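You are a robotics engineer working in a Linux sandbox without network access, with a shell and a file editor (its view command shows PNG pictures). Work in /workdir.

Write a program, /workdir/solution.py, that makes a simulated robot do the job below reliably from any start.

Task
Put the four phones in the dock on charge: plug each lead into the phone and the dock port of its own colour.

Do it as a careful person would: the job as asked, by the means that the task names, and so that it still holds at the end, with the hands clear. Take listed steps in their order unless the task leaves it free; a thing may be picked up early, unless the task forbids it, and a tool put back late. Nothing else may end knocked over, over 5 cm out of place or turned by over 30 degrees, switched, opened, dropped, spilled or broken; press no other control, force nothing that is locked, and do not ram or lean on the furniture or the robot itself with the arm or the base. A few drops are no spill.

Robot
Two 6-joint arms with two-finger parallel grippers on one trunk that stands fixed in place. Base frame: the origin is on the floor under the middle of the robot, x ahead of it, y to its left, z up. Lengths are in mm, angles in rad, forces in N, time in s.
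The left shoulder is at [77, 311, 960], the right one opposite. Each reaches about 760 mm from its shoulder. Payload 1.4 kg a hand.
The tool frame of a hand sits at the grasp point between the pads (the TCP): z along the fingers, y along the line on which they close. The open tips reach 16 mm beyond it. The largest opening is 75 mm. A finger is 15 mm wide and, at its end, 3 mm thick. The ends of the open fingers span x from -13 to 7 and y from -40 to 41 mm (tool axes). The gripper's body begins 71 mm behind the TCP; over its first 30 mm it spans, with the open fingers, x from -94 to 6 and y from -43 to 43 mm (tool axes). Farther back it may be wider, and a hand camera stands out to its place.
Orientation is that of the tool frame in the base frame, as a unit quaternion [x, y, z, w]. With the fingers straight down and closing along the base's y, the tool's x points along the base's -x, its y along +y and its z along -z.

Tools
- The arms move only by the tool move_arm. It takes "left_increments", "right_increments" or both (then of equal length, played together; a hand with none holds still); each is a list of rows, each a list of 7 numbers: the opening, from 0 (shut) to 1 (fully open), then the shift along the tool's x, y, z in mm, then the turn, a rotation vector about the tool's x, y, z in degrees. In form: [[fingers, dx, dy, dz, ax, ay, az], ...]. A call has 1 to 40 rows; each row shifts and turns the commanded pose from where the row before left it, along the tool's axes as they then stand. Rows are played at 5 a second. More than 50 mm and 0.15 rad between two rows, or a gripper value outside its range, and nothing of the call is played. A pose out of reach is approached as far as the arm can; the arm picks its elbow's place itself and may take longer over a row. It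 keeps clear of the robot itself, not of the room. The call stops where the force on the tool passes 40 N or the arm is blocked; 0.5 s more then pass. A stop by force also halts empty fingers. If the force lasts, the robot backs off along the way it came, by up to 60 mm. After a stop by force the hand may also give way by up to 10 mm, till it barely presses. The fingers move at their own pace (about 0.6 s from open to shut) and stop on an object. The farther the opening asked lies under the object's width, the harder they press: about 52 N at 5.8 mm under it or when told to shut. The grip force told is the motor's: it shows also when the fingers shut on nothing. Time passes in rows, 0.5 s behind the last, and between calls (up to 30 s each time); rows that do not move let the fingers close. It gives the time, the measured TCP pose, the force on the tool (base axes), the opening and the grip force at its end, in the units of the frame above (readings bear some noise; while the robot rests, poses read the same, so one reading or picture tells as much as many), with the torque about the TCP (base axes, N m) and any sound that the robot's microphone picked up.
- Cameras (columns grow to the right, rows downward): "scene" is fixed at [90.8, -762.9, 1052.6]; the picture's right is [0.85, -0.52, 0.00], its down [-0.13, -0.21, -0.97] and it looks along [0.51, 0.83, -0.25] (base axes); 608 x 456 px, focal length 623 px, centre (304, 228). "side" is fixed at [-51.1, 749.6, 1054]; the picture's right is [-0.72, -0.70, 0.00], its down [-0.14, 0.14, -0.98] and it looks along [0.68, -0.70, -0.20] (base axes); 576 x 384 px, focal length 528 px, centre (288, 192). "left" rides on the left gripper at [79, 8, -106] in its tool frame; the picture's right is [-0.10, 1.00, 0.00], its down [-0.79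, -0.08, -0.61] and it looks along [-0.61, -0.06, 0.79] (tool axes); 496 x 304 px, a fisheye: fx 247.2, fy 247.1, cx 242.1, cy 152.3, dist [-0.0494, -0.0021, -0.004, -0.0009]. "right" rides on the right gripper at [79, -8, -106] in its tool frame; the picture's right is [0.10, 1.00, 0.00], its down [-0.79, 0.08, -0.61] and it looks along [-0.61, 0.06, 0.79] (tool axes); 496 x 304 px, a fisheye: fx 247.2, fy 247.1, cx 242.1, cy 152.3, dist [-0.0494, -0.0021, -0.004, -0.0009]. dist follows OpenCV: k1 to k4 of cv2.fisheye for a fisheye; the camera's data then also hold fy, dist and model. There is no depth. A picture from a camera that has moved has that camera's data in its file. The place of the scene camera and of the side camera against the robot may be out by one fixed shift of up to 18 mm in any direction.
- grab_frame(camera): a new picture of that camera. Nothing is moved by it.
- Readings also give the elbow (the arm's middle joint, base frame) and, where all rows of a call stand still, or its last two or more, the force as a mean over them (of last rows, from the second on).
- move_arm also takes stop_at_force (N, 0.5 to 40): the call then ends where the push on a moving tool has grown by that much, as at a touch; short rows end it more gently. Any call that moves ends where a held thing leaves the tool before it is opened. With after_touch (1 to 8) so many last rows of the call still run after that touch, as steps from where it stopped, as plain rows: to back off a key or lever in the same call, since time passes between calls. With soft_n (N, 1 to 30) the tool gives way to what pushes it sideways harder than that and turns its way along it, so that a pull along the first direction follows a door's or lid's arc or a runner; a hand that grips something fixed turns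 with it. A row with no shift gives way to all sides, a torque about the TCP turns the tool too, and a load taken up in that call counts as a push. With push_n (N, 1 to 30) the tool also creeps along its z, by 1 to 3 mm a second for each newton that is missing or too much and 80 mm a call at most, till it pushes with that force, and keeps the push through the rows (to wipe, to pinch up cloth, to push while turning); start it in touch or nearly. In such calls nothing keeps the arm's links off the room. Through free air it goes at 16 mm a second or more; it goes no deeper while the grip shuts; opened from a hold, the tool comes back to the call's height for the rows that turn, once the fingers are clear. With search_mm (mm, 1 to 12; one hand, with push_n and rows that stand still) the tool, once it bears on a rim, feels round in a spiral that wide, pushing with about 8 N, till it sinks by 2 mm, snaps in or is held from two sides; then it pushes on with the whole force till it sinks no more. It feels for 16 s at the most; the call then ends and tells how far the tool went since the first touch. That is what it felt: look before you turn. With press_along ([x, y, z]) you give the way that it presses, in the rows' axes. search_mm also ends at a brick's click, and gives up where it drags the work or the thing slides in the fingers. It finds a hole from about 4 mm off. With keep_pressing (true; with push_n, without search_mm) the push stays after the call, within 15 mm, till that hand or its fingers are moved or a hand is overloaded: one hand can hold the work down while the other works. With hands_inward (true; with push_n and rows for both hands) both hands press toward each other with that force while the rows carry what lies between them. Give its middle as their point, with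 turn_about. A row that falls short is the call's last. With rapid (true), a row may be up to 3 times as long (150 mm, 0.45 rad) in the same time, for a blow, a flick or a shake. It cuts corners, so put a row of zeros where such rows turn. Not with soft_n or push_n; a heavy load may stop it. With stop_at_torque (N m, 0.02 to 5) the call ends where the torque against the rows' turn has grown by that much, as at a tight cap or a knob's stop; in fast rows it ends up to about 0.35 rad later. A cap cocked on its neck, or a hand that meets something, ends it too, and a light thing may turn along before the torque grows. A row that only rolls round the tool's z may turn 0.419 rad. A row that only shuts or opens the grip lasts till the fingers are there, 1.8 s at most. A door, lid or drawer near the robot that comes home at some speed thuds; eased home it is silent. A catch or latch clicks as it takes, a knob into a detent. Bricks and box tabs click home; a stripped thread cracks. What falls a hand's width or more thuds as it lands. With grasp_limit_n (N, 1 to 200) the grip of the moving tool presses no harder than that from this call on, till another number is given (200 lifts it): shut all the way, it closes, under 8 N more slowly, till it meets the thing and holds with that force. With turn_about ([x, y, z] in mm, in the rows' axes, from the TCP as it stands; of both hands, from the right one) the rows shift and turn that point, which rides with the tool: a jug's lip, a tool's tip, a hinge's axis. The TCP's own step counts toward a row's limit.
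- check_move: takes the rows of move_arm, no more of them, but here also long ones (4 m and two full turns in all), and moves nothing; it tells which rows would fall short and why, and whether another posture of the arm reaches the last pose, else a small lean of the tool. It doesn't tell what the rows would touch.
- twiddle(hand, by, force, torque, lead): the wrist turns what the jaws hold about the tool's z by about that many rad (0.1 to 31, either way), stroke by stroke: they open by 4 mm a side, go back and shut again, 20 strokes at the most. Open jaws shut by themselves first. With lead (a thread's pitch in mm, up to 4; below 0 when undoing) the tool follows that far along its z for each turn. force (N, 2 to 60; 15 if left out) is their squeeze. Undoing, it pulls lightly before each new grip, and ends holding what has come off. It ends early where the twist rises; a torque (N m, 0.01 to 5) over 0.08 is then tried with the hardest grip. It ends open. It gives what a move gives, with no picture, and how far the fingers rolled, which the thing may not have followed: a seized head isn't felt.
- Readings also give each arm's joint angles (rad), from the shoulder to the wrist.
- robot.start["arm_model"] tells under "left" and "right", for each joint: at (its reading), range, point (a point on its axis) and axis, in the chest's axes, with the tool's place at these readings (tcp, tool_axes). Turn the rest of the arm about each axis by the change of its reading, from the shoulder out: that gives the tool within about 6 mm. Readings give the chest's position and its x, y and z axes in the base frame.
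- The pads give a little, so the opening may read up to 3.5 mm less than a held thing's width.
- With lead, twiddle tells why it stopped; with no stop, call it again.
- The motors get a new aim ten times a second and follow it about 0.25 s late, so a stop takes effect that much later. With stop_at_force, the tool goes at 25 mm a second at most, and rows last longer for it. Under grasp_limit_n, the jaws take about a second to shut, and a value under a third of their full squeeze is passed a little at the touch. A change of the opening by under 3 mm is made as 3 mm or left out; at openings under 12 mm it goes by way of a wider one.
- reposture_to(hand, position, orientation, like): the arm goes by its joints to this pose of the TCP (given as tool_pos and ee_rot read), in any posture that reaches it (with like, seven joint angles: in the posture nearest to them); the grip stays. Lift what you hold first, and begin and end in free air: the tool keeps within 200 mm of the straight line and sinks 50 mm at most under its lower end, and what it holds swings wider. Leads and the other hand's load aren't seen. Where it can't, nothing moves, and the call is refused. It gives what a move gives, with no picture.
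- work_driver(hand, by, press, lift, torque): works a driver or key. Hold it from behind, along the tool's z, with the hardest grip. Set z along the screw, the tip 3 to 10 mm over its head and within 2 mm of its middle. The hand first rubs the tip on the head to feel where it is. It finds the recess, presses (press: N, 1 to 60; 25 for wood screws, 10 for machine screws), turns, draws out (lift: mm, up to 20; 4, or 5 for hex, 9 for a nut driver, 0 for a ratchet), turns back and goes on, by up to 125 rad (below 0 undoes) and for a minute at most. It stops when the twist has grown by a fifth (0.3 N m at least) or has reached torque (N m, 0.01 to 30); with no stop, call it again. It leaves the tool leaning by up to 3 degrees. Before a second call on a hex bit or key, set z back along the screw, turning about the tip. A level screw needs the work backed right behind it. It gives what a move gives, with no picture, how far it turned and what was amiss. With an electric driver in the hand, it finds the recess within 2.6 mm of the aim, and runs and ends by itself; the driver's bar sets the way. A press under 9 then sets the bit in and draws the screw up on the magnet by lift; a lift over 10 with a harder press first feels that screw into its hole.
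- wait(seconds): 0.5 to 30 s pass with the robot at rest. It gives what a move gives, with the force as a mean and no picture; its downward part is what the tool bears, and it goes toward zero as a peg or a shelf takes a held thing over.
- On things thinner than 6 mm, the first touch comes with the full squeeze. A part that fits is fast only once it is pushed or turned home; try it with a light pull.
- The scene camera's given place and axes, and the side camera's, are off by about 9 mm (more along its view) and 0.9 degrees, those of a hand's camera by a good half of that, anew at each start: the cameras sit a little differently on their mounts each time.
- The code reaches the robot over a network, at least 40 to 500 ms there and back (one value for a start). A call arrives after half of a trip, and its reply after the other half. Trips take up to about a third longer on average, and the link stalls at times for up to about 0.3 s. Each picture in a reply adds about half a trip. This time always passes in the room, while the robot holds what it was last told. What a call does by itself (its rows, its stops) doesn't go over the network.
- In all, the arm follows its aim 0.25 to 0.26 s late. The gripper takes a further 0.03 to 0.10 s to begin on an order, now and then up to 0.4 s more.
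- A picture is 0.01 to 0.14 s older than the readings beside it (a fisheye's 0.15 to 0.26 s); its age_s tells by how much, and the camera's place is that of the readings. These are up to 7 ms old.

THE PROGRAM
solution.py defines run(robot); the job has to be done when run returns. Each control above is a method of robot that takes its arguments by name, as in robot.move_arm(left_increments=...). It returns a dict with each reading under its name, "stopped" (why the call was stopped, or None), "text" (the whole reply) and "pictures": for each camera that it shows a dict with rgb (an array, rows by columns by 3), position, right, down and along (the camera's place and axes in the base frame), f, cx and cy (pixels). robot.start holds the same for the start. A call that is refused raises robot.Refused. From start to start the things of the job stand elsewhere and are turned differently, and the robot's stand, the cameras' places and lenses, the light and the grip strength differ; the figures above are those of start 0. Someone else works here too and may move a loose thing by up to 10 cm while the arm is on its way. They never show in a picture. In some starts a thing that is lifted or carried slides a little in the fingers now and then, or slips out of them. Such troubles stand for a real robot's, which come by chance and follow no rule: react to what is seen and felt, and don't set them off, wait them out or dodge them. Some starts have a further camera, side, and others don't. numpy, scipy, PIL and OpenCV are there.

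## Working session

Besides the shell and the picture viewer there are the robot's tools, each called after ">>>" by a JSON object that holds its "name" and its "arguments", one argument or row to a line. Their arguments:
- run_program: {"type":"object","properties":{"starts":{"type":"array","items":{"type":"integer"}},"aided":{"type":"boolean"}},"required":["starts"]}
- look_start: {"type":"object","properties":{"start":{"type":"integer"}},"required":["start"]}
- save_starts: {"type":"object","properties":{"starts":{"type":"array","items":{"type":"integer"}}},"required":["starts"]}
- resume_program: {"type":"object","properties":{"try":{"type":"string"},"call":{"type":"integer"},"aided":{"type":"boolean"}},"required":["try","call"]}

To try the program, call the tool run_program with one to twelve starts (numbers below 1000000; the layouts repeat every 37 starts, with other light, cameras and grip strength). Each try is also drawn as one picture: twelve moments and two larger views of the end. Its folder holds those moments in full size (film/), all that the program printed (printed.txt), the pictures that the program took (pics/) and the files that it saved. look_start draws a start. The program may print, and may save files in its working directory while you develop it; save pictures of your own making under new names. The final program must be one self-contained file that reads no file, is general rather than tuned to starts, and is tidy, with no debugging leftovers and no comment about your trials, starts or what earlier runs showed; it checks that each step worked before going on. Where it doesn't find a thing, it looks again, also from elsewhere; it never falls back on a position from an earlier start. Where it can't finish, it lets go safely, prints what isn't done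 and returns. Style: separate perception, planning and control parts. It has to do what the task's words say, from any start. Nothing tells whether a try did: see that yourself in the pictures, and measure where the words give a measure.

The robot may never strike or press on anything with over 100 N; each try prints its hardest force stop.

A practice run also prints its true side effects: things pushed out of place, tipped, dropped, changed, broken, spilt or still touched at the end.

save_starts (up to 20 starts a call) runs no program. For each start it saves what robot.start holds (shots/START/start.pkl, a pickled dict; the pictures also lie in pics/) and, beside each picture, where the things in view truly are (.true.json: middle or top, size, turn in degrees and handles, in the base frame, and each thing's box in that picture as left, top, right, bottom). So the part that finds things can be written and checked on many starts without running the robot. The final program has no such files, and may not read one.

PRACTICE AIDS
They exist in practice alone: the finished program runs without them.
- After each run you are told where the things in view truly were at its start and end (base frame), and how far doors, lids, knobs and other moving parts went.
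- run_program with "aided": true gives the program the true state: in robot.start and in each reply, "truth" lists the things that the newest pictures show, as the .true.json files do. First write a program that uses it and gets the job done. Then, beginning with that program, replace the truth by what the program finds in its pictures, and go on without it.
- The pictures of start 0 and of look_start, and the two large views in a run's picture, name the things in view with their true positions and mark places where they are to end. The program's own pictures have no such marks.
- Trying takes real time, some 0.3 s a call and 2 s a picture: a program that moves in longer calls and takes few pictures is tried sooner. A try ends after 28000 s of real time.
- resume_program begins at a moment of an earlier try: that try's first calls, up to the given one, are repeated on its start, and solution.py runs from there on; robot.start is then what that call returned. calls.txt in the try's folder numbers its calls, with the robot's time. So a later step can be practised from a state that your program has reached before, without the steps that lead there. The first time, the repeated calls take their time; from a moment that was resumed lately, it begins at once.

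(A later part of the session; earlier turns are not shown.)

```bash
cd /workdir && sed -n 812,1222p solution.py
```

```text
# ======================================================================================
# Planning
# ======================================================================================

# The joints' friction reads as a great force in an arm that is nearly straight; it stretches so far only at need.
EASY_ELBOW_BEND, LEAST_ELBOW_BEND = 0.62, 0.3
TRAVEL_HEIGHT = 105.0
HOVER_HEIGHT = 28.0
SHOVE_HEIGHT, SLIDE_HEIGHT = 3.0, 12.0
DRAG_HEIGHTS = (22.0, 42.0, 72.0)
# The cord of a lifted plug hangs down this far behind its front. To lay it down, that point is so far short of the port and so high.
HANGING_ARM = 68.0
LAYING_CURVE = ((250, 320), (250, 295), (190, 260), (125, 205), (75, 130))
CORD_WIDTH, CORD_OPENING = 4.0, 16.0
# The fingers must lean back far enough to clear the dock's front when the plug is home.
GRIP_TILTS = {WIDE: (30, 26, 23), SLIM: (30, 24, 18, 12)}
# On a plug that is turned farther than the wrist easily goes, the hand may stand askew: the closing pads turn it in line.
EASY_YAW, GRIP_SKEWS = 55, (0, 12, 24)
# Other leans fit into tighter places, but serve only to shift the plug.
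SHIFT_TILTS, SHIFT_ROLLS = (18, 30, 6, -8, 40), (0, 9, -9, 17, -17)
# The bench's edge runs straight across before the robot; things are set down no farther than this before the dock's middle.
BENCH_MARGIN = 78.0

# A way to go on with a lying plug: take it to plug it in, or move it by its body, by a pinch on its
# cord or by a hook in the cord's bend. It holds the hand's pose on the bench, its opening and, for a move, the poses after that.
PLUG_IN, SHIFT, PULL, HOOK = "plug in", "shift", "pull", "hook"
Grip = namedtuple("Grip", "kind plug hand opening way", defaults=(None,))


def route(start, end):
    """Hand poses that lead up, across and down from one pose to another."""
    if np.linalg.norm(start[:2, 3] - end[:2, 3]) < 30:
        return [end]
    return [at_height(pose, TRAVEL_HEIGHT) for pose in (start, end) if pose[2, 3] < TRAVEL_HEIGHT - 5] + [end]


@functools.lru_cache(maxsize=None)
def hand_hull(opening):
    """Points on the outside of the fingers and of the camera, in the hand frame."""
    points = [(72, 0, -122) + 26 * unit(np.array(way, float)) for way in itertools.product((-1, 0, 1), repeat=3)]
    for depth in np.arange(0, 75, 3.0):
        far, thick = (np.interp(depth, -FINGER_SECTIONS[:, 0], FINGER_SECTIONS[:, k]) for k in (1, 2))
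        points += [(share * far, side * (opening / 2 + out * thick), -depth) for side in (1, -1)
                   for share, out in ((0, 0), (0, 0.5), (0, 1), (0.25, 1), (0.5, 1), (0.75, 0.5), (1, 0), (0.5, 0))]
    return np.array(points)


def plug_hull(shape, pose):
    """Points on the outside of a plug."""
    body = itertools.product((-shape.length, 0), (shape.width / 2, -shape.width / 2), (shape.height / 2, -shape.height / 2))
    tip = itertools.product((shape.tip,), (shape.width / 3, -shape.width / 3), (2, -2))
    return carry(pose, [*body, *tip])


def loaded_hull(shape, held, opening):
    """Points on the outside of the hand and of the plug in it."""
    return np.vstack([hand_hull(opening), plug_hull(shape, held)])


def sweep(hands, points):
    """Where points of the hand get to on a way through these poses."""
    moves = [(start, untwist(invert(start) @ end)) for start, end in zip(hands, hands[1:])]
    return np.vstack([carry(start @ twist(share * move), points) for start, move in moves for share in np.linspace(0, 1, 20)])


def clearance(points, boxes):
    """The least distance of points from boxes and from the room under them."""
    gaps = [np.maximum(0, np.maximum(np.r_[low[:2], -np.inf] - points, points - high)) for low, high in boxes]
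    return min((np.linalg.norm(gap, axis=-1).min() for gap in gaps), default=np.inf)


def is_crowded(bench, paint, site, width, opening):
    """Whether other cord lies where the fingers come down and close on a thing of this width."""
    zone = np.array([[x, side * y, 0] for x in range(-3, 13, 2) for y in np.arange(width / 2, opening / 2 + 4) for side in (1, -1)])
    shown = bench.at(carry(site, zone))
    shown[np.abs(zone[:, 1]) < width / 2 + 5, paint] = 0
    return (shown * (shown > 0.2)).sum(axis=1).mean() > 0.03


def touches_other_lead(plug):
    """Whether another lead shows close around a plug, which may then lie askew on that cord."""
    _, length, width, _, tip = plug.shape
    around = list(itertools.product(np.arange(-length - 6, tip + 7), np.arange(-width / 2 - 6, width / 2 + 7), [0]))
    shown = np.delete(plug.bench.at(carry(plug.pose, around)), plug.paint, axis=1)
    return shown[shown > 0.2].sum() > 15


def grip_site(pose, shape):
    """Where the fingertips' corner takes a plug: low, just ahead of its rear."""
    return flat(pose @ level(4 - shape.length, 0, 0), pose[2, 3] - shape.height / 2)


def holding(shape, tilt):
    """The pose of a plug in a hand that took it as planned."""
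    return invert(hand_at(grip_site(np.eye(4), shape), tilt))


def before_port(port, shape, gap):
    """The pose of a plug whose tip is this far from its port."""
    return shifted(port, (-shape.tip - gap, 0, 0))


def port_approach(shape, port, tilt, gap):
    """The pose of a hand that holds a plug as planned, this far before its port."""
    return before_port(port, shape, gap) @ invert(holding(shape, tilt))


def serves(arm, shape, port):
    """Whether an arm reaches far enough to push a plug home."""
    return arm.spans(shifted(port @ invert(holding(shape, GRIP_TILTS[shape][0])), 5 * X_AXIS))


def plan_room(arms):
    """How far the dock has to go back for the hands to fit between it and the robot; arms are given by slot."""
    fitting = {}
    for distance in (0, 10, 20, 30):
        hands = [(arm, port_approach(WIDE, port_pose(slot, WIDE), GRIP_TILTS[WIDE][0], gap - distance))
                 for slot, arm in enumerate(arms) for gap in (5, 16)]
        fitting[distance] = sum(arm.can_reach(*route(arm.hand, hand)) for arm, hand in hands)
        if fitting[distance] == len(hands):
            break
    return max(fitting, key=fitting.get)


def plan_grip(arm, plug, port, fussy):
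    """A grip on a lying plug that serves to plug it into its port, or None."""
    if fussy and touches_other_lead(plug):
        return None
    shape, yaw = plug.shape, heading(plug.pose)
    site = flat(grip_site(plug.pose, shape))
    for skew, gap, tilt in itertools.product(GRIP_SKEWS if abs(yaw) > EASY_YAW else (0,), (10, 4), GRIP_TILTS[shape]):
        hand = hand_at(site @ level(0, 0, 0, -np.sign(yaw) * skew), tilt)
        fitting = [opening for opening in (shape.width + skew / 3 + 14, shape.width + skew / 3 + 9)
                   if clearance(carry(hand, hand_hull(opening)), arm.dock.boxes()) > 2.5
                   and not (fussy and is_crowded(plug.bench, plug.paint, site, shape.width, opening))]
        if fitting and arm.spans(port @ invert(holding(shape, tilt))) \
                and arm.can_reach(*route(arm.hand, hand), *route(hand, port_approach(shape, port, tilt, gap))):
            return Grip(PLUG_IN, plug, hand, fitting[0])
    return None


def follow_plug(arm, grip, plug):
    """The same grip on its plug as that is seen now; None if the plug is far from where the grip was planned."""
    if plug is None or apart(plug.pose, grip.plug.pose) > 10 or abs(heading(invert(plug.pose) @ grip.plug.pose)) > 15:
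        return None
    hand = flat(plug.pose) @ invert(flat(grip.plug.pose)) @ grip.hand
    if clearance(carry(hand, hand_hull(grip.opening)), arm.dock.boxes()) < 1 or not arm.can_reach(hand):
        return None
    return grip._replace(plug=plug, hand=hand)


def tight_hands(arm, plug, sites, width, opening, fussy):
    """A few hand poses on the bench, at these sites, that keep clear of the dock; the roomy and plain ones first."""
    hull, options = hand_hull(opening), []
    for index, site in enumerate(sites):
        if fussy and is_crowded(plug.bench, plug.paint, site, width, opening):
            continue
        for tilt, roll in itertools.product(SHIFT_TILTS, SHIFT_ROLLS):
            hand = hand_at(site, tilt, roll)
            hand = shifted(hand, -carry(hand, hull)[:, 2].min() * Z_AXIS)
            room = clearance(carry(hand, hull), arm.dock.boxes())
            if room > 2.5:
                options.append((index / len(sites) + abs(roll) / 9 + (tilt > 30) - min(room, 6.5) / 2, hand))
    hands = (hand for _, hand in sorted(options, key=lambda option: option[0]) if arm.spans(shifted(hand, 10 * X_AXIS)))
    return itertools.islice((hand for hand in itertools.islice(hands, 25) if arm.can_reach(*route(arm.hand, hand))), 3)


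def retaking(shape, spot):
    return spot @ invert(holding(shape, GRIP_TILTS[shape][1]))


def is_over_bench(arm, hand):
    return (arm.calibration.dock[:3, :3] @ hand[:3, 3])[0] > -BENCH_MARGIN


def is_easy(arm, shape, spot):
    """Whether a plug that lies here can be taken for plugging in with room and reach to spare."""
    hand = retaking(shape, spot)
    return is_over_bench(arm, hand) and clearance(carry(hand, hand_hull(shape.width + 9)), arm.dock.boxes()) > 8 \
        and arm.spans(shifted(hand, 25 * X_AXIS))


def low_way(arm, hand, end, hull, heights):
    """Hand poses that lead past the dock to an end pose, at the first of these heights that serves; or None."""
    boxes = arm.dock.boxes()
    margin = min(2, clearance(carry(hand, hull), boxes) - 0.5)
    step = end[:3, 3] - hand[:3, 3]
    for height, turns in itertools.product(heights, ([], [shifted(hand, min(0, step[0]) * X_AXIS)], [shifted(hand, step * Y_AXIS)])):
        way = [at_height(pose, end[2, 3] + height) for pose in (hand, *turns, end)] + [end]
        if clearance(sweep([hand] + way, hull), boxes) > margin:
            return way if arm.can_reach(*way) else None
    return None


def way_to_spot(arm, taker, shape, hand, end, spot, hull, heights):
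    """A low way to an end pose; None unless the plug is then easy for the taker to take at its spot."""
    way = is_over_bench(arm, end) and is_easy(taker, shape, spot) and low_way(arm, hand, end, hull, heights)
    return way if way and (taker is not arm or arm.can_reach(*way, shifted(retaking(shape, spot), -8 * X_AXIS))) else None


def free_steps(plug, others, fussy):
    """Shifts along the bench, the shortest first, that take a plug neither across nor onto its
    lead's other end and, if fussy, not onto other leads."""
    zone = carry(plug.pose, [[x, y, 0] for x in range(-30, 10, 3) for y in range(-18, 19, 3)])
    strands = np.array([carry(other.pose, -x * X_AXIS) for other in others for x in range(-10, 130, 5)]).reshape(-1, 1, 3)
    steps = [np.array([x, y, 0.0]) for x in range(-195, 31, 15) for y in range(-90, 91, 15) if np.hypot(x, y) > 20]
    for step in sorted(steps, key=np.linalg.norm):
        covered = np.vstack([zone + step, middle_of(plug) + np.outer(np.linspace(0, 1, 40), step)])
        if np.all(np.linalg.norm((strands - covered)[..., :2], axis=-1) > 4) \
                and not (fussy and np.delete(plug.bench.at(zone + step), plug.paint, axis=1).sum(axis=1).mean() > 0.02):
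            yield step


def plan_shift(arm, taker, plug, others, fussy):
    """A grip on a plug's body, from either end, and a way to a spot where it is easier to take; or None.

    A plug that lies too near the dock is shoved away from it so low that the fingers push its neighbours aside.
    """
    shape, opening = plug.shape, plug.shape.width + 9
    lying = flat(plug.pose, shape.height / 2)
    sites = [flat(lying @ level(x, 0, 0, turn)) for x, turn in ((4 - shape.length, 0), (-12, 0), (-4, 180), (12 - shape.length, 180))]
    shoves = [] if is_easy(arm, shape, lying) else [(x, y * np.sign(lying[1, 3]), 0) for x in (0, -20, -40) for y in range(10, 36, 5)]
    steps = [(step, SHOVE_HEIGHT) for step in shoves] + [(step, SLIDE_HEIGHT) for step in free_steps(plug, others, fussy)]
    for hand in tight_hands(arm, plug, sites, shape.width, opening, fussy):
        held = invert(hand) @ lying
        for limit, (step, height) in itertools.product((EASY_YAW, 25), steps):
            spot = level(*lying[:3, 3] + step, np.clip(heading(lying), -limit, limit))
            way = way_to_spot(arm, taker, shape, hand, spot @ invert(held), spot, loaded_hull(shape, held, opening), [height])
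            if way:
                return Grip(SHIFT, plug, hand, opening, way)
    return None


def plan_draw(arm, taker, plug, others, fussy, kind):
    """A pinch on a plug's cord or a hook in its bend, and a way that draws the plug to where it is easier to take; or None."""
    lying = flat(plug.pose, plug.shape.height / 2)
    cord = plug.bench.follow_cord(plug.paint, plug.pose, plug.shape)
    if kind == PULL:
        sites = [site for site in cord[2:18:2] if abs(heading(invert(lying) @ site)) < 40]
        width, opening, height, slack = CORD_WIDTH, CORD_OPENING, SLIDE_HEIGHT, 20
    else:
        sites, width, opening, height, slack = hook_sites(arm, lying, cord), 0, 0, 0, 35
    steps = [step for step in free_steps(plug, others, fussy) if unit(step) @ lying[:3, 0] < -0.65]
    for hand in tight_hands(arm, plug, sites, width, opening, fussy):
        for step in steps:
            end = shifted(hand, step + slack * unit(step))
            way = way_to_spot(arm, taker, plug.shape, hand, end, shifted(lying, step), hand_hull(opening), [height])
            if way:
                return Grip(kind, plug, hand, opening, way)
    return None


def hook_sites(arm, lying, cord):
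    """Sites just inside the bend of the cord that leads from a lying plug; none if it does not turn back."""
    points = carry(invert(lying), [site[:3, 3] for site in cord])
    bend = points[points[:, 0] < points[:, 0].min() + 6]
    if points[-1, 0] < bend[:, 0].max() + 10:
        return []
    inside = carry(lying, bend.mean(axis=0) + 14 * X_AXIS)
    return [level(*inside[:2], 0, yaw) for yaw in (heading(lying), bearing(arm.shoulder, inside))]


def plan_lift(arm, plug):
    """A pinch on the bend of a lead, and a way that lifts all of it off the bench and lays it down farther out; or None."""
    ahead = flat(plug.pose)[:3, 0]
    bend = min(plug.bench.follow_cord(plug.paint, plug.pose, plug.shape), key=lambda site: site[:3, 3] @ ahead)
    for hand in tight_hands(arm, plug, [bend, bend @ level(0, 0, 0, 180)], CORD_WIDTH, CORD_OPENING, False):
        rise = [shifted(hand, along * ahead + height * Z_AXIS) for along, height in ((0, 0), (15, 60), (65, 140), (125, 200))]
        for back, out in ((40, 120), (0, 120), (0, 90)):
            step = (-back, arm.sign * out, 0) @ arm.calibration.dock[:3, :3]
            way = rise[1:] + [shifted(pose, step) for pose in reversed(rise)]
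            if (not back or is_over_bench(arm, way[-1])) and arm.can_reach(*route(arm.hand, hand), *way):
                return Grip(PULL, plug, hand, CORD_OPENING, way)
    return None


def run_under_dock(plugs):
    """How far under the dock's side the cords behind these lying plugs run, at the most, and at which x.

    The dock hides what it stands on, so the cords are first taken to lie as they usually do, and only then as they show.
    """
    usual = [carry(plug.pose, (-length, side * np.interp(length, *CORD_BULGE), 0))
             for plug in plugs for length in range(26, 146, 4) for side in (1, -1)]
    shown = [site[:3, 3] for plug in plugs for site in plug.bench.follow_cord(plug.paint, plug.pose, plug.shape)]
    depths = [max(((DOCK_HALF_WIDTH - abs(y), x) for x, y, _ in strands if 0 < x < DOCK_DEPTH), default=(-np.inf, 0))
              for strands in (usual, shown)]
    return depths[0] if depths[0][0] > -CORD_WIDTH else max(depths)


def plan_comb(arm, slot, shape):
    """Hand poses that run shut fingers along the cord of a plugged plug, so that the lead's
    other end comes out beside the dock; or None."""
    port_y = port_pose(slot, shape)[1, 3]
    side = np.sign(port_y)
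    boxes = DOCK_BOXES + arm.dock.plug_boxes(cord=4) + arm.dock.plug_boxes(cord=45, but=(slot, shape))
    for x, tilt in itertools.product((-46, -52, -58, -64), (30, 23)):
        way = [hand_pose(point, 0, tilt) for point in
               ((x, port_y - side * 30, 0), (x, side * (DOCK_HALF_WIDTH + 35), 0), (20, port_y + side * 300, 0))]
        if clearance(sweep(way, hand_hull(0)), boxes) > 3 and arm.can_reach(*route(arm.hand, way[0]), *way[1:]):
            return way
    return None


def plan_rest(arm, shape, held, port, tethered):
    """Hand poses that lay the held plug down where it is easy to take again, or else close by.

    Its cord is to lie slack along the dock's front: one that hangs over the bench's edge would tip the plug.
    """
    hand, hull, side = arm.hand, loaded_hull(shape, held, shape.width + 10), np.sign(port[1, 3])
    steps = sorted(itertools.product((0, -15, -30), side * np.arange(-45, 241, 15)), key=np.linalg.norm)
    spots = [shifted(at_height(hand @ held, shape.height / 2), (x, y, 0)) for x, y in steps]
    if hand[0, 3] < 20 and abs(hand[1, 3]) < DOCK_HALF_WIDTH + 60:
        places = [(x, y, np.sign(y) * yaw) for y in (90, 120, 150, -90) for x in (-50, -38, -20, 0) for yaw in (55, 70)]
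        if not tethered:
            places[:0] = itertools.product((-50, -60, -70), (0, 30), (-105, -90))
        spots[:0] = [level(x, port[1, 3] + side * y, shape.height / 2, side * yaw) for x, y, yaw in places]
    ways = (way_to_spot(arm, arm, shape, hand, at_height(spot @ invert(held), 0), spot, hull,
                        (max(hand[2, 3], SLIDE_HEIGHT), DRAG_HEIGHTS[-1])) for spot in spots)
    return next(filter(None, ways), [at_height(hand, SLIDE_HEIGHT), at_height(hand, 0)])


def port_views(sign, port_y):
    """Hand poses from which the camera looks steeply down on a plugged plug."""
    views = ((-10, 0, 115, -15), (-10, 30, 115, -5), (-20, -20, 130, -15))
    return [hand_pose((x, port_y + sign * y, z), 0, tilt) for x, y, z, tilt in views]


def survey_poses(port_y, tethered):
    """Hand poses from which to look for a lead, the likeliest first."""
    sign = np.sign(port_y)
    front = [(-20, port_y + sign * 30, 140, -15), (-20, sign * 240, 140, -15), (-70, port_y - sign * 40, 170, -15)]
    side = [(35, sign * 280, 150, 0), (110, sign * 235, 150, 10), (110, sign * 340, 150, 10), (0, sign * 400, 170, -10),
            (190, sign * 190, 150, 20), (190, sign * 300, 170, 20), (110, sign * 440, 170, 10)]
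    near = [(-100, sign * 300, 150, 0), (-120, port_y, 150, 0), (-90, sign * 430, 170, 0)]
    views = front + side + near[:2] if tethered else side[:3] + front[:2] + near[:1] + side[3:] + near[1:]
    return [hand_pose((x, y, z), 0, tilt) for x, y, z, tilt in views]


def drag_way(pose, goal, sign, height, yaw, swing):
    """Poses of a plug, low over the bench, from where it lay around the dock's corner to a goal.

    Swinging wide of the corner keeps the lead's other plug clear of it.
    """
    way = [at_height(pose, height)]
    lane = sign * (DOCK_HALF_WIDTH + 65)
    x, y = pose[:2, 3]
    if x > -5:
        way += [level(min(x, max(x - 30, DOCK_DEPTH + 40)), sign * max(sign * y, sign * lane), height, yaw),
                level(goal[0, 3] - swing, lane, height, yaw / 2), level(goal[0, 3] - swing, goal[1, 3], height)]
    return way + [at_height(goal, height), goal]


def hanging_way(arm, plug, held, port):
    """Poses of a held plug that lift its whole lead off the bench and lay it down straight along
    the dock's front, towards a port; or None."""
    side = np.sign(port[1, 3])
    slant = min(15, bearing((abs(port[1, 3]), 0), (DOCK_HALF_WIDTH, 20)))
    lane = level(-40, port[1, 3], 0, -side * (90 + slant))
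    way = [at_height(plug, LAYING_CURVE[-1][1])]
    for short, height in LAYING_CURVE:
        # High up, the wrist has to turn less and to lean back.
        poses = (frame(origin=carry(lane, (-short, 0, height))) @ twist([0, 0, 0, 0, -lean, 0])
                 @ level(0, 0, 0, heading(lane) + side * turn) @ level(HANGING_ARM, 0, 0)
                 for turn, lean in sorted(itertools.product(range(0, 46, 5), repeat=2), key=sum))
        way.append(next((pose for pose in poses if arm.spans(shifted(pose @ invert(held), 15 * Z_AXIS), EASY_ELBOW_BEND)), None))
    return way if all(pose is not None for pose in way) else None


def plan_carry(arm, shape, held, port, tethered):
    """Hand poses that bring the held plug near its port, to where the plain front of the dock is
    behind it as the camera sees it.

    A lead that is still loose hangs from the hand, or else is dragged low. A tethered plug goes high over the other leads.
    """
    hull, plug, side = loaded_hull(shape, held, shape.width), arm.hand @ held, np.sign(port[1, 3])
    asides = ([(0, side * y, 0) for y in (41, -41)] if shape is WIDE else [(0, 0, -18)]) + [(0, 0, 55)]
    yaws, swings = (np.clip(heading(plug), -30, 30), 0), (30, 15, 0) if plug[0, 3] > -5 else (0,)
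    stops = {(aside, gap): shifted(before_port(port, shape, gap), aside) for aside in asides for gap in (14, 9, 5)}
    laying, heights = (None, DRAG_HEIGHTS[::-1]) if tethered else (hanging_way(arm, plug, held, port), DRAG_HEIGHTS)
    hanging_ways = (laying + [level(*stop[:2, 3], max(stop[2, 3], DRAG_HEIGHTS[-1]), -side * 30), stop]
                    for stop in stops.values() if laying)
    drag_ways = (drag_way(plug, stops[aside, gap], side, height, yaw, swing)
                 for aside, height, gap, yaw, swing in itertools.product(asides, heights, (14, 9, 5), yaws, swings))
    for poses in itertools.chain(hanging_ways, drag_ways):
        way = [pose @ invert(held) for pose in poses]
        onward = way + [before_port(port, shape, 5) @ invert(held)]
        if clearance(sweep(onward, hull), arm.dock.boxes()) > 2 and clearance(sweep(way, hull), arm.dock.plug_boxes(cord=45)) > 7 \
                and arm.can_reach(*onward):
            return way
    raise Trouble("there is no way to the port")


def can_plug_in(arm, shape, held, port):
    """Whether the hand can bring a plug home as it holds it."""
    way = [before_port(port, shape, 5) @ invert(held), port @ invert(held)]
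    return clearance(carry(way[1], hand_hull(shape.width)), DOCK_BOXES) > 0 and arm.can_reach(*way)


def hold_poses(arm, port_y):
    """Hand poses that press a rail of the dock down without being in the other hand's way."""
    poses = []
    for y in sorted((y for y in RAILS_Y if arm.sign * (y - port_y) > 120), key=lambda y: abs(abs(y - port_y) - 170)):
        yaw = bearing(arm.shoulder, (70, y))
        stances = ((70, 0, 10), (70, yaw, 22), (50, yaw, 35), (40, yaw, 45))
        poses += [hand_pose((x, y, RAIL_TOP), turn, tilt) for x, turn, tilt in stances]
    return poses


# ======================================================================================
# Control
# ======================================================================================
```

View /workdir/v/b381.png

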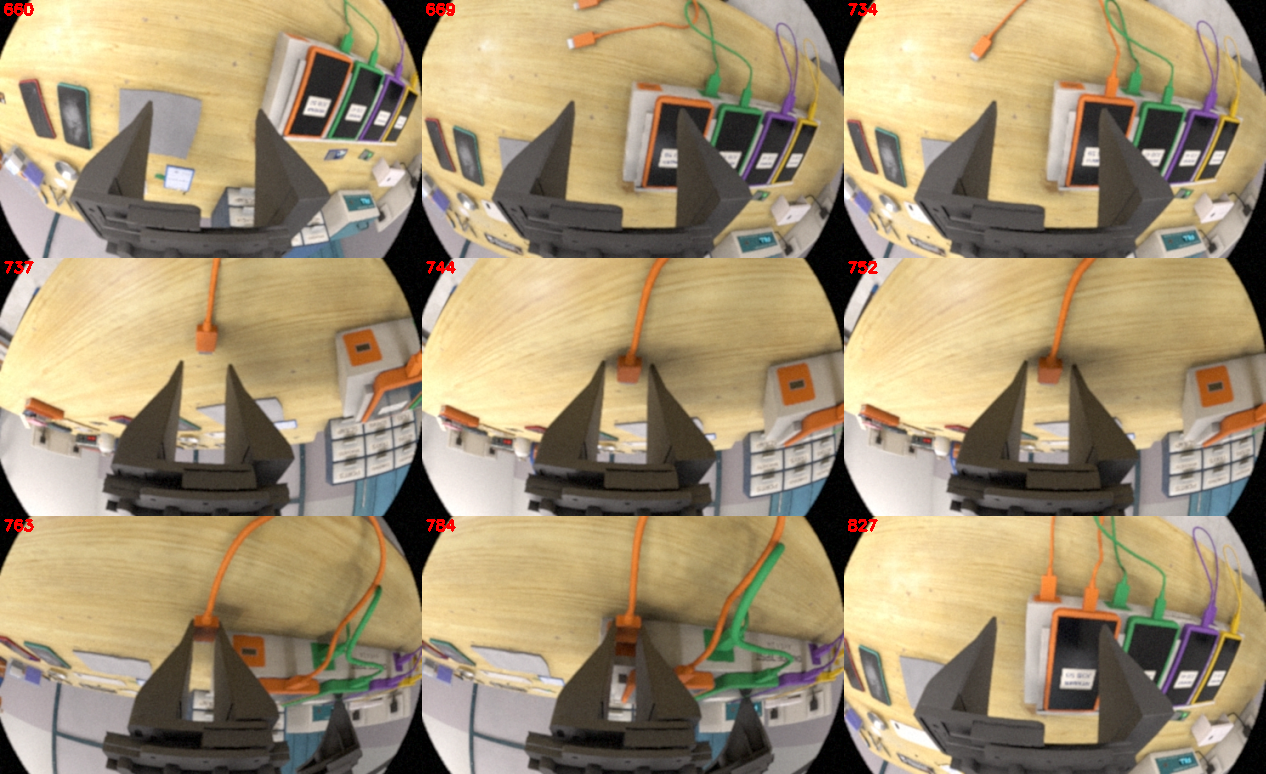

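View /workdir/v/b377.png

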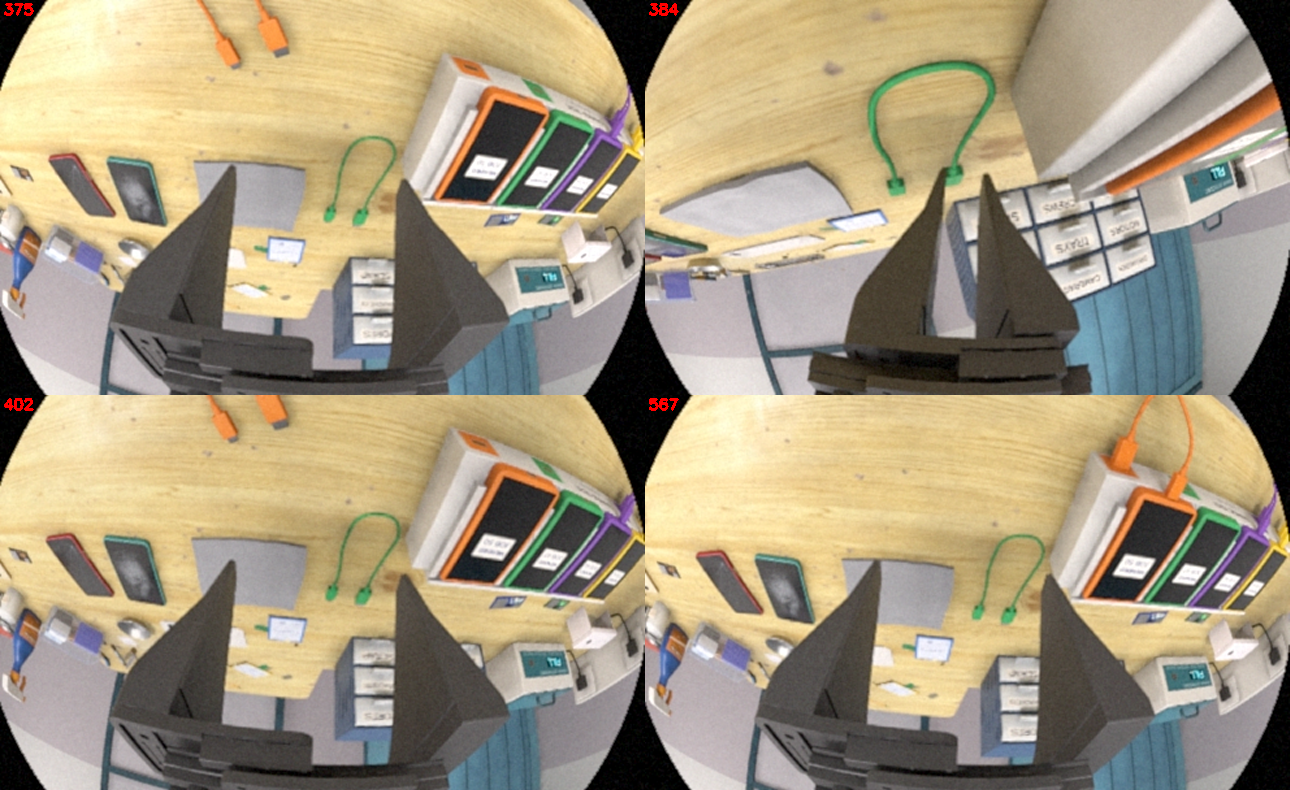

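```bash
cd /workdir && cat dev/res_raw.sh; cat dev/build.sh; cat dev/ed.py; sed -n 352,366p runs/096_start377/calls.txt; sed -n 1247,1465p solution.py; sed -n 1545,1600p solution.py
```

```text
#!/bin/bash
# res_raw.sh START "plugged list" "stmt": resume from a try that has no frozen job
cat > /workdir/solution.py <<X
import sys; sys.path.insert(0,'/workdir/dev')
from harness import *
def run(robot):
    now=robot.start
    robot=Spy(robot); instrument()
    robot.start=pickle.load(open('/workdir/shots/$1/start.pkl','rb'))
    job=Job(robot)
    try:
        for a in (job.left,job.right): a.note(now); a.command=a.read; a.adrift=True; a.anchor()
        job.plugged=set($2); job.dock.occupied=set(job.plugged); job.dock.latched=set(job.plugged)
        job.find_dock()
        $3
    except Exception: P(traceback.format_exc())
    P('time',time.time()-robot.t0)
X
#!/bin/bash
cd /workdir; cat src/[a-z]_*.py > dev/core.py
def sub(path, old, new, count=1):
    path='/workdir/'+path
    s=open(path).read()
    assert old in s, (path, old)
    open(path,'w').write(s.replace(old,new,count))
def between(path, a, b, new):
    path='/workdir/'+path
    s=open(path).read(); i=s.index(a); j=s.index(b,i) if b else len(s)
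    open(path,'w').write(s[:i]+new+s[j:])
352 466.6 s check_move
353 469.6 s move_arm
354 469.8 s check_move
355 471.9 s move_arm
356 472.0 s grab_frame
357 473.5 s check_move
358 474.6 s check_move
359 476.0 s check_move
360 477.6 s move_arm
361 477.6 s grab_frame
362 479.3 s check_move
363 480.8 s move_arm
364 480.9 s grab_frame
365 482.4 s check_move
366 485.9 s move_arm
class Arm:
    """One arm with its gripper and camera, moved by true hand poses in the dock frame."""

    def __init__(self, robot, side, dock):
        self.robot, self.side, self.dock = robot, side, dock
        self.sign = 1 if side == "left" else -1
        self.chain = Chain(robot.start, side)
        self.calibration = Calibration(self.chain, level(0, 0, BENCH_HEIGHT))
        self.partner = self.sighting = self.load = self.braced = None
        self.opening, self.adrift = FULL_OPENING, False
        self.note(robot.start)
        self.command = self.read
        self.mount = self.given_mount = invert(self.read) @ Picture(robot.start["pictures"][side]).read_pose

    def note(self, reply):
        tool = frame(Rotation.from_quat(reply[self.side + "_ee_rot"]).as_matrix(), reply[self.side + "_tool_pos"])
        self.read = tool @ frame(origin=TIP_CORNER)
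        self.posture = list(reply[self.side + "_joint angles"])
        self.angles = self.chain.inverse(self.read, np.array(self.posture)[Chain.JOINTS])[0]
        self.width = reply[self.side + "_gripper_width"]
        self.force = np.array(reply[self.side + "_force"])

    @property
    def hand(self):
        return self.calibration.hand(self.angles)

    @property
    def shoulder(self):
        return carry(invert(self.calibration.dock), self.chain.points[0])

    @property
    def camera(self):
        return self.hand @ self.mount

    def reading_for(self, hand):
        return self.chain.forward(self.calibration.angles(hand, self.angles)[0])[0]

    def rows_through(self, readings, speed=None):
        """Rows that ease from pose to pose; without a speed, one long row for each."""
        rows, to_tool, angles = [], frame(origin=-TIP_CORNER), self.chain.inverse(self.command, self.angles)[0]
        for start, end in zip([self.command] + readings, readings):
            move = untwist(invert(start @ to_tool) @ end @ to_tool)
            before, angles = angles, self.chain.inverse(end, angles)[0]
            length = max(np.linalg.norm(move[:3]), 6 * np.linalg.norm(move[3:]), 300 * np.abs(angles - before).max())
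            count = 1 + int(8 * length / speed) if speed else 1
            shift = move[:3]
            for share in np.diff(-np.cos(np.linspace(0, np.pi, count + 1)) / 2):
                rows.append([self.opening / FULL_OPENING, *(share * shift).tolist(), *(share * move[3:]).tolist()])
                shift = shift @ twist([0, 0, 0, *share * move[3:]])[:3, :3]
        return rows

    def play(self, readings, speed=60, rest=2):
        """Send the arm through poses as its motors read them, then let it come to rest."""
        rows = self.rows_through(readings, speed) + [[self.opening / FULL_OPENING] + [0.0] * 6] * rest
        for first in range(0, len(rows), 40):
            before, call = self.read, rows[first:first + 40]
            reply = self.robot.move_arm(**{self.side + "_increments": call})
            self.note(reply)
            self.dock.hear(reply)
            for row in call:
                self.command = self.command @ frame(origin=-TIP_CORNER) @ twist(row[1:]) @ frame(origin=TIP_CORNER)
            went = untwist(invert(before) @ self.read)
            self.calibration.travel(np.linalg.norm(went[:3]) + 3 * np.linalg.norm(went[3:]))
            fell_short = "out of reach" in reply["text"]
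            self.adrift |= fell_short
            if reply["stopped"] or (fell_short and apart(self.read, self.command) > SHORTFALL_LIMIT):
                for arm in (self, self.partner) if reply["stopped"] else (self,):
                    arm.note(reply)
                    arm.command, arm.adrift = arm.read, True
                raise Trouble(f"the {self.side} arm stopped short ({reply['stopped'] or 'out of reach'})")
        if readings:
            self.command = readings[-1]

    def anchor(self):
        """After a stop the commanded pose is only roughly known: set it anew, in free air."""
        if self.adrift:
            self.command, self.adrift = self.read, False
            tool = self.command @ frame(origin=-TIP_CORNER)
            self.note(self.robot.reposture_to(hand=self.side, position=tool[:3, 3].tolist(), like=self.posture,
                                              orientation=Rotation.from_matrix(tool[:3, :3]).as_quat().tolist()))

    def move(self, *hands, speed=100):
        """Go through poses in free air; part of the lag that is left is allowed for from then on."""
        self.play([self.reading_for(hand) for hand in hands], speed, rest=4)
        self.command = shifted(self.command, (self.read[:3, 3] - self.command[:3, 3]) / 2)

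    def rise(self):
        """Lift a low hand straight up, leaning it otherwise on the way if the arm needs that."""
        if self.hand[2, 3] < TRAVEL_HEIGHT - 10:
            tops = [at_height(self.hand, TRAVEL_HEIGHT) @ twist([0, 0, 0, 0, turn, 0]) for turn in (0, 10, -10, 20, -20)]
            self.move(next(self.within_reach(tops), tops[0]), speed=230)

    def fly(self, hand, opening):
        """Go up, across and down to a pose; the fingers open wide only well above the things."""
        if opening > self.opening + 10:
            self.rise()
        self.opening = opening
        self.move(*route(self.hand, hand), speed=230)

    def spans(self, hand, bend=LEAST_ELBOW_BEND):
        """Whether the joints get to a pose with the elbow still bent and none at its end."""
        angles, miss = self.calibration.angles(hand, self.angles)
        return miss < 0.5 and angles[2] > bend and np.abs(angles[:, None] - self.chain.limits).min() > 0.06

    def can_reach(self, *hands, bend=LEAST_ELBOW_BEND):
        """Whether the arm gets through these poses without meeting the robot itself."""
        if not all(self.spans(hand, bend) for hand in hands):
            return False
        rows = self.rows_through([self.reading_for(hand) for hand in hands])
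        return "fall short" not in self.robot.check_move(**{self.side + "_increments": rows})["text"]

    def within_reach(self, hands):
        """Those of these poses that the arm can fly to, first the ones that it gets to with ease."""
        return (hand for bend in (EASY_ELBOW_BEND, LEAST_ELBOW_BEND) for hand in hands
                if self.can_reach(*route(self.hand, hand), bend=bend))

    def fly_near(self, hand):
        """Go with open fingers to a high pose, or as near to it as the arm gets with ease."""
        self.rise()
        easy = (self.shoulder + (330, -self.sign * 40, 0) - hand[:3, 3]) * (1, 1, 0)
        for share, lean in sorted(itertools.product(np.arange(0, 1, 0.08), range(0, 31, 3)), key=lambda way: way[0] + way[1] / 40):
            nearer = shifted(hand, share * easy) @ twist([0, 0, 0, 0, -lean, 0])
            if self.spans(shifted(nearer, 20 * X_AXIS), EASY_ELBOW_BEND) and self.can_reach(*route(self.hand, nearer)):
                return self.fly(nearer, FULL_OPENING)
        raise Trouble(f"the {self.side} arm has no way to go")

    def brace(self):
        """Before bearing on something, note the command and by how much the joints trail it."""
        self.braced = self.command, self.chain.inverse(self.command, self.angles)[0] - self.angles

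    def press(self, hand, force, point=(0, 0, 0)):
        """Bear with a force at a point of the hand, which is to have this pose under it.

        The joints are springs: each is aimed on by its unloaded lag and by its share of the load.
        """
        force = self.calibration.dock[:3, :3] @ force
        load = self.chain.forward(self.angles)[1].T @ np.r_[force, np.cross(self.read[:3, :3] @ point, force)]
        aim = self.calibration.angles(hand, self.angles)[0] + self.braced[1] + load / Chain.STIFFNESS
        self.play([self.chain.forward(aim)[0]])

    def ease_off(self, shift):
        """If the arm bears on something, take it back to where it was braced, and on by a shift."""
        if self.braced:
            command, self.braced = self.braced[0], None
            self.calibration.loosen_dock(1.5)
            self.play([shifted(command, self.calibration.dock[:3, :3] @ shift)], speed=50)

    def set_opening(self, opening):
        self.opening, self.load = opening, None
        self.play([], rest=3)

    def settle(self, hand, point=(0, 0, 0), tolerance=(1.0, 1.0, 1.0), tries=5):
        """Work off the joints' lag until a point of the hand is where this pose puts it, or meets something."""
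        free = self.force
        for _ in range(tries):
            miss = carry(hand, point) - carry(self.hand, point)
            there = np.all(np.abs(miss) < tolerance) and np.linalg.norm(untwist(invert(hand) @ self.hand)[3:]) < 1.2
            if there or np.linalg.norm(self.force - free) > 14:
                return
            self.play([self.reading_for(hand) @ invert(self.read) @ self.command], rest=1)

    def photograph(self):
        reply = self.robot.grab_frame(camera=self.side)
        self.dock.hear(reply)
        picture = Picture(reply["pictures"][self.side])
        picture.hide_fingers(invert(self.mount), self.width)
        if self.load:
            picture.hide(carry(invert(self.mount), plug_hull(*self.load)))
        return picture

    def look(self, play=0.5):
        """Take a picture; if it shows the dock, learn from it where the hand is."""
        self.calibration.loosen(play)
        picture, hand = self.photograph(), self.hand
        self.sighting = fit_dock(picture, hand, self.mount, self.calibration.doubt(self.angles),
                                 self.dock.paints, self.dock.plug_boxes())
        if self.sighting:
            self.calibration.absorb(self.angles, hand @ twist(self.sighting.values), self.sighting.information)
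        return picture


def locate_dock(arm):
    """Find the dock and where the camera sits on the hand, and calibrate the arm on both."""
    pictures = []
    for x, y, z, yaw, tilt in ((330, 90, 200, 0, 15), (330, -20, 220, 0, 20), (380, 120, 200, -10, 25), (300, 200, 240, -15, 10)):
        arm.calibration = Calibration(arm.chain, level(0, 0, BENCH_HEIGHT))
        arm.fly_near(hand_pose((x, arm.sign * y, z), arm.sign * yaw, tilt))
        found = search_dock(arm.photograph(), arm.read @ arm.mount)
        if found is None:
            continue
        arm.calibration = Calibration(arm.chain, found[0])
        mount = None
        while mount is None and len(pictures) < 6:
            arm.fly_near(hand_pose((20 - 15 * len(pictures), arm.sign * (300 + 20 * len(pictures)), 130), 0, 0))
            pictures.append(arm.photograph())
            mount = find_camera_mount(pictures, arm.given_mount)
        if mount is None:
            break
        arm.mount, arm.dock.paints = mount, found[1]
        sightings = 0
        for x, y, z, yaw, tilt in ((-30, 100, 150, 0, 5), (-20, 30, 130, 0, 15), (-10, 60, 105, 20, 25), (-15, 190, 105, -25, 10)):
            arm.fly_near(hand_pose((x, arm.sign * y, z), arm.sign * yaw, tilt))
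            arm.look()
            sightings += arm.sighting is not None
        if sightings >= 3 and arm.sighting:
            return
        pictures = pictures[-1:]
    raise Trouble(f"the {arm.side} camera did not find the dock")


def park(arm):
    """Take the load off the hand, lift it straight up and take it aside."""
    arm.ease_off(2 * X_AXIS)
    aside = hand_pose((20, arm.sign * max(300, arm.sign * arm.shoulder[1]), 150), 0, 5)
    if apart(arm.hand, aside) > 20:
        arm.fly_near(aside)
    arm.anchor()


def touch_bench(arm, hand):
    """Lower the fingertips from a little above this pose till they stand lightly on the bench."""
    above = shifted(hand, 6 * Z_AXIS)
    arm.move(above, speed=60)
    arm.settle(above)
    lag, free = invert(arm.read) @ arm.command, arm.force[2]
    for height in np.arange(2.0, -15, -2.0):
        before = arm.hand[2, 3]
        arm.play([arm.reading_for(shifted(hand, height * Z_AXIS)) @ lag], rest=1)
        behind, sunk, push = arm.hand[2, 3] - height, before - arm.hand[2, 3], arm.force[2] - free
        # A stretched arm sticks at first, so a stall counts only once the aim is under the bench.
        if (height < 0 and behind > 2.6 and sunk < 1.2) or (behind > 1 and push > 10):
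            for relief in arm.hand[2, 3] + np.array([-1.0, 0.0, 1.0]):
                if arm.force[2] - free > 8 and relief > height:
                    arm.play([arm.reading_for(at_height(hand, relief)) @ lag], rest=1)
            return
    raise Trouble("the fingers did not meet the bench")


def pick_up(arm, grip):
    """Take a lying plug from just above it. Returns its pose in the hand."""
    shape, paint, pose = grip.plug.shape, grip.plug.paint, grip.plug.pose
    stance = invert(flat(pose)) @ grip.hand
    hand = flat(pose) @ level(-2.5, 0, 0) @ stance
    for tries_left in (2, 1, 0):
        touch_bench(arm, hand)
        picture = arm.look()
        pose = at_height(pose, arm.hand[2, 3] - hand[2, 3] - TOUCH_HEIGHT + shape.height / 2)
        refined = refine_plug(picture, arm.camera, shape, paint, pose)
        if refined is not None:
            pose = refined
        elif paint_shown(picture, arm.camera, shape, paint, pose) < 0.5:
            raise Trouble("the plug is not between the fingers")
        hand = flat(pose) @ stance
        miss = (arm.hand[:3, 3] - hand[:3, 3]) @ flat(pose)[:3, :3]
        if (abs(miss[0]) < 2 and abs(miss[1]) < 3) or not tries_left:
            break
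        arm.move(shifted(arm.hand, 6 * Z_AXIS), speed=60)
    # The closing pads turn the plug in line with them and draw it to their middle.
    in_line = level(*stance[:2, 3], 0, 180 * round(heading(stance) / 180))
    bench = flat(arm.hand, arm.hand[2, 3] - hand[2, 3] - TOUCH_HEIGHT) @ invert(in_line)
    held = invert(arm.hand) @ bench @ level(-miss[0], 0, shape.height / 2)
    close_on(arm, shape, held, play=0.9 if grip.kind == PLUG_IN else 6.0)
    return held


def close_on(arm, shape, held, play=0.9):
    """Shut the fingers on a plug; open them again unless they feel its width or, if it stands on edge, its height."""
    opening = arm.opening
    arm.set_opening(0)
    width = arm.width + PAD_GIVE
    if min(abs(width - shape.width), abs(width - shape.height)) > play:
        arm.set_opening(opening)
        raise Trouble(f"the {shape.name} plug measured {width:.1f} mm between the fingers")
    arm.load = shape, held
```

>>> {"name": "save_starts", "arguments": {
  "starts": [377]
}}

```text
shots/377: start.pkl, pics/000_scene.true.json, pics/000_right.true.json, pics/000_left.true.json, pics/000_side.true.json
```

```bash
cd /workdir && cat dev/harness.py | head -120
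```

```text
"""dev only: wraps the robot and the program's steps to log them"""
import sys,pickle,time,traceback,functools
sys.path.insert(0,'/workdir/dev')
import core
from core import *
np.set_printoptions(precision=1,suppress=True,linewidth=220)
OUT=[None]; SPY=[None]; KEEP=[True]
def P(*a):
    if OUT[0] is None: OUT[0]=open('out.txt','w')
    print(*a,file=OUT[0],flush=True)
class Spy:
    def __init__(s,robot):
        s.robot=robot; s.start=robot.start; s.Refused=robot.Refused; s.n=0; s.T={}; s.last=robot.start; s.upd(robot.start); s.t0=time.time(); s.pics=0; SPY[0]=s
    def upd(s,r):
        for t in r.get('truth',[]): s.T[t['name']]=t
    def __getattr__(s,name):
        f=getattr(s.robot,name)
        def g(**k):
            r=f(**k); s.n+=1; s.upd(r)
            if 'left_tool_pos' in r: s.last=r
            if r.get('stopped') or 'out of reach' in r['text'] and name=='move_arm': P('   !!',s.n,r.get('stopped'),[l for l in r['text'].split('\n') if 'reach' in l])
            if name=='check_move' and 'fall short' in r['text']: P('      check',s.n,r['text'][:160].replace('\n',' '))
            if True:
                for l in r['text'].split('\n'):
                    if 'sound' in l or 'heard' in l: P('      ',s.n,l[:120])
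            return r
        return g
    def show(s,name):
        t=s.T.get(name); d=s.T.get('charging dock')
        if not t or not d: return None
        D=level(*d['centre'][:2],720,d['yaw']+90)@level(-72,0,0)
        return carry(invert(D),t['centre']).round(0),round((t.get('yaw',0)-d['yaw']+180)%360-180),t.get('tilt')
def dump(name,obj):
    pickle.dump(obj,open(name+'.pkl','wb'))
def keep(arm,picture,tag,**more):
    dump('%03d_%s'%(arm.robot.n,tag),dict(data=picture.data,hand=arm.hand,mount=arm.mount,width=arm.width,read=arm.read,angles=arm.angles,truth=dict(arm.robot.T),dock=arm.calibration.dock,paints=arm.dock.paints,occupied=[(s,h.name) for s,h in arm.dock.occupied],load=plug_hull(*arm.load) if arm.load else None,doubt=arm.calibration.doubt(arm.angles),**more))
_init=Picture.__init__
def init(self,data): _init(self,data); self.data=data
Picture.__init__=init
def pose6(T): return np.r_[T[:3,3],Rotation.from_matrix(T[:3,:3]).as_euler('ZYX',degrees=True)]
def hand6(H): return np.r_[H[:3,3],Rotation.from_matrix(H[:3,:3]@np.diag([-1,1,-1])).as_euler('ZYX',degrees=True)]
def freeze(name,job,**more):
    arms=[job.left,job.right]; r=arms[0].robot
    for a in arms: a.robot=None
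    tried,job.tried=job.tried,[]
    dump(name,dict(job=job,n=r.n,**more))
    job.tried=tried
    for a in arms: a.robot=r
    P('frozen',name,'at call',r.n)
def thaw(path,spy):
    d=pickle.load(open(path,'rb')); j=d['job']
    for a in (j.left,j.right): a.robot=spy; a.adrift=getattr(a,'adrift',False); a.posture=spy.start[a.side+'_joint angles']
    j.plugged,j.dock.occupied,j.dock.latched=({(s,WIDE if sh==WIDE else SLIM) for s,sh in S} for S in (j.plugged,j.dock.occupied,j.dock.latched))
    if not hasattr(j,'takers'): j.takers={(s,h):j.own_arm(s) for s in range(4) for h in (WIDE,SLIM)}
    j.takers={(s,WIDE if h==WIDE else SLIM):a for (s,h),a in j.takers.items()}
    j.tried=[]; j.combs=0; j.dock.popped=False
    spy.n=d['n']; return d
def wrap(owner,name,after=None,before=None):
    if not hasattr(owner,name): return
    f=getattr(owner,name)
    @functools.wraps(f)
    def g(*a,**k):
        if before: before(*a,**k)
        try: r=f(*a,**k)
        except Trouble as e:
            if not getattr(e,'told',0): P(SPY[0].n,'TROUBLE in',name,e); e.told=1
            raise
        if after: after(r,*a,**k)
        return r
    setattr(owner,name,g)
N=lambda:SPY[0].n
def lead_truth(paint): return {sh.name:SPY[0].show(f'{sh.name} {COLOURS[paint]} plug') for sh in (WIDE,SLIM)}
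CTX={}
def instrument():
    look=Arm.look
    def look2(a,*x,**k):
        H=a.hand; p=look(a,*x,**k); CTX['jump']=untwist(invert(H)@a.hand)
        if KEEP[0]: keep(a,p,a.side,sighted=a.sighting is not None)
        CTX['sight']=a.sighting and (a.sighting.inliers,round(float(a.sighting.share),2))
        if np.abs(CTX['jump']).max()>4 or a.sighting is None: P('     look',N(),a.side,hand6(a.hand).round(0),CTX['jump'],CTX['sight'])
        return p
    Arm.look=look2
    fp=core.fit_plug
    def fp2(*a,**k):
        r=fp(*a,**k); CTX.setdefault('fits',[]).append(r); return r
    core.fit_plug=fp2
    def clear(*a,**k): CTX['fits']=[]
    def shares(): s=[round(float(f.share),2) for f,_ in CTX['fits']]; return s if len(s)<5 else (s[0],max(s))
    wrap(core,'locate_dock',lambda r,a:P(N(),'located',a.side,a.calibration.state[:10],untwist(invert(a.given_mount)@a.mount)[:3]))
    wrap(core,'find_plugs',lambda r,p,c,b,paint,sh:P('  ',N(),'plugs',COLOURS[paint],[(l.shape.name,pose6(l.pose)[:4].round(0),round(float(l.quality),2),round(l.distance)) for l in r]))
    def told(r,nm,pl,f):
        if r is None or r.way: P('  ',N(),'plan',nm,pl.shape.name,'fussy' if f else '',*([None] if r is None else [hand6(r.hand).round(0),r.opening,hand6(r.way[-1]).round(0)]))
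        else: P('  ',N(),'grip',hand6(r.hand).round(0),r.opening)
    wrap(core,'plan_grip',lambda r,a,pl,o,f:told(r,'grip',pl,f))
    wrap(core,'plan_shift',lambda r,a,t,pl,o,f:told(r,'shift',pl,f))
    wrap(core,'plan_draw',lambda r,a,t,pl,o,f,k:told(r,k,pl,f))
    wrap(core,'plan_comb',lambda r,a,s,h:P('  ',N(),'plan comb',r and [hand6(w).round(0) for w in r]))
    wrap(core,'rake',lambda r,a,w:P(N(),'raked',hand6(a.hand),a.force))
    def tk(r,j):
        t=''.join(a.side[0] for a in j.takers.values())
        if t!=CTX.get('tk'): P(N(),'takers',t)
        CTX['tk']=t
    wrap(Job,'share_out_ports',tk)
    wrap(BenchMap,'lies_over',lambda r,b,pl,p:r and P('  ',N(),'lies over',COLOURS[pl.paint],pl.shape.name))
    wrap(core,'plan_lift',lambda r,a,pl:told(r,'lift',pl,False))
    wrap(core,'run_under_dock',lambda r,p:P(N(),'under dock',np.array(r)))
    wrap(core,'lift_dock',lambda r,a,d:P(N(),'lifted dock',round(d),*([SPY[0].T['charging dock']['centre']] if SPY[0].T else [])))
    wrap(Job,'take_lead_off',None,lambda j,*a:freeze('job%03d'%N(),j))
    wrap(core,'plan_room',lambda r,*a:P(N(),'room',r))
    wrap(core,'push_dock',lambda r,a,*d:P(N(),'pushed dock',*([SPY[0].T['charging dock']['centre']] if SPY[0].T else [])))
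    wrap(core,'touch_bench',lambda r,a,h:P('  ',N(),'touch',hand6(a.hand),'aim',hand6(h)[:2],a.force))
    wrap(core,'pick_up',lambda r,a,g:P(N(),'picked',g.plug.shape.name,'w',a.width,untwist(invert(flat(g.plug.pose,g.plug.shape.height/2))@g.hand@r)[[0,2,4]],shares()),clear)
    def tipinfo(a,shape,held,aim): return pose6(invert(aim)@a.hand@held@level(shape.tip,0,0))
    def tr(a,shape,aim):
        slot=int(np.argmin([abs(port_pose(k,shape)[1,3]-aim[1,3]) for k in range(4)]))
        return [SPY[0].show(f'{shape.name} {COLOURS[a.dock.paints[slot]]} plug')] if SPY[0].T else []
    wrap(core,'find_held_plug',lambda r,p,m,shape,paint,held:P('  ',N(),'in hand',None if r is None else untwist(invert(held)@r)[[0,2,4]],*([SPY[0].show(f'{shape.name} {COLOURS[paint]} plug')] if SPY[0].T else [])))
    wrap(core,'plan_carry',lambda r,a,shape,held,*x:P('  ',N(),'carry',[pose6(h@held)[:3].round(0) for h in r]))
    wrap(core,'hold_dock',lambda r,a,y:P(N(),'hold',hand6(a.hand),a.force))
    wrap(core,'line_up',lambda r,a,shape,held,aim:P('  ',N(),'lined up',tipinfo(a,shape,held,aim),CTX['sight'],a.force,*tr(a,shape,aim)))
```

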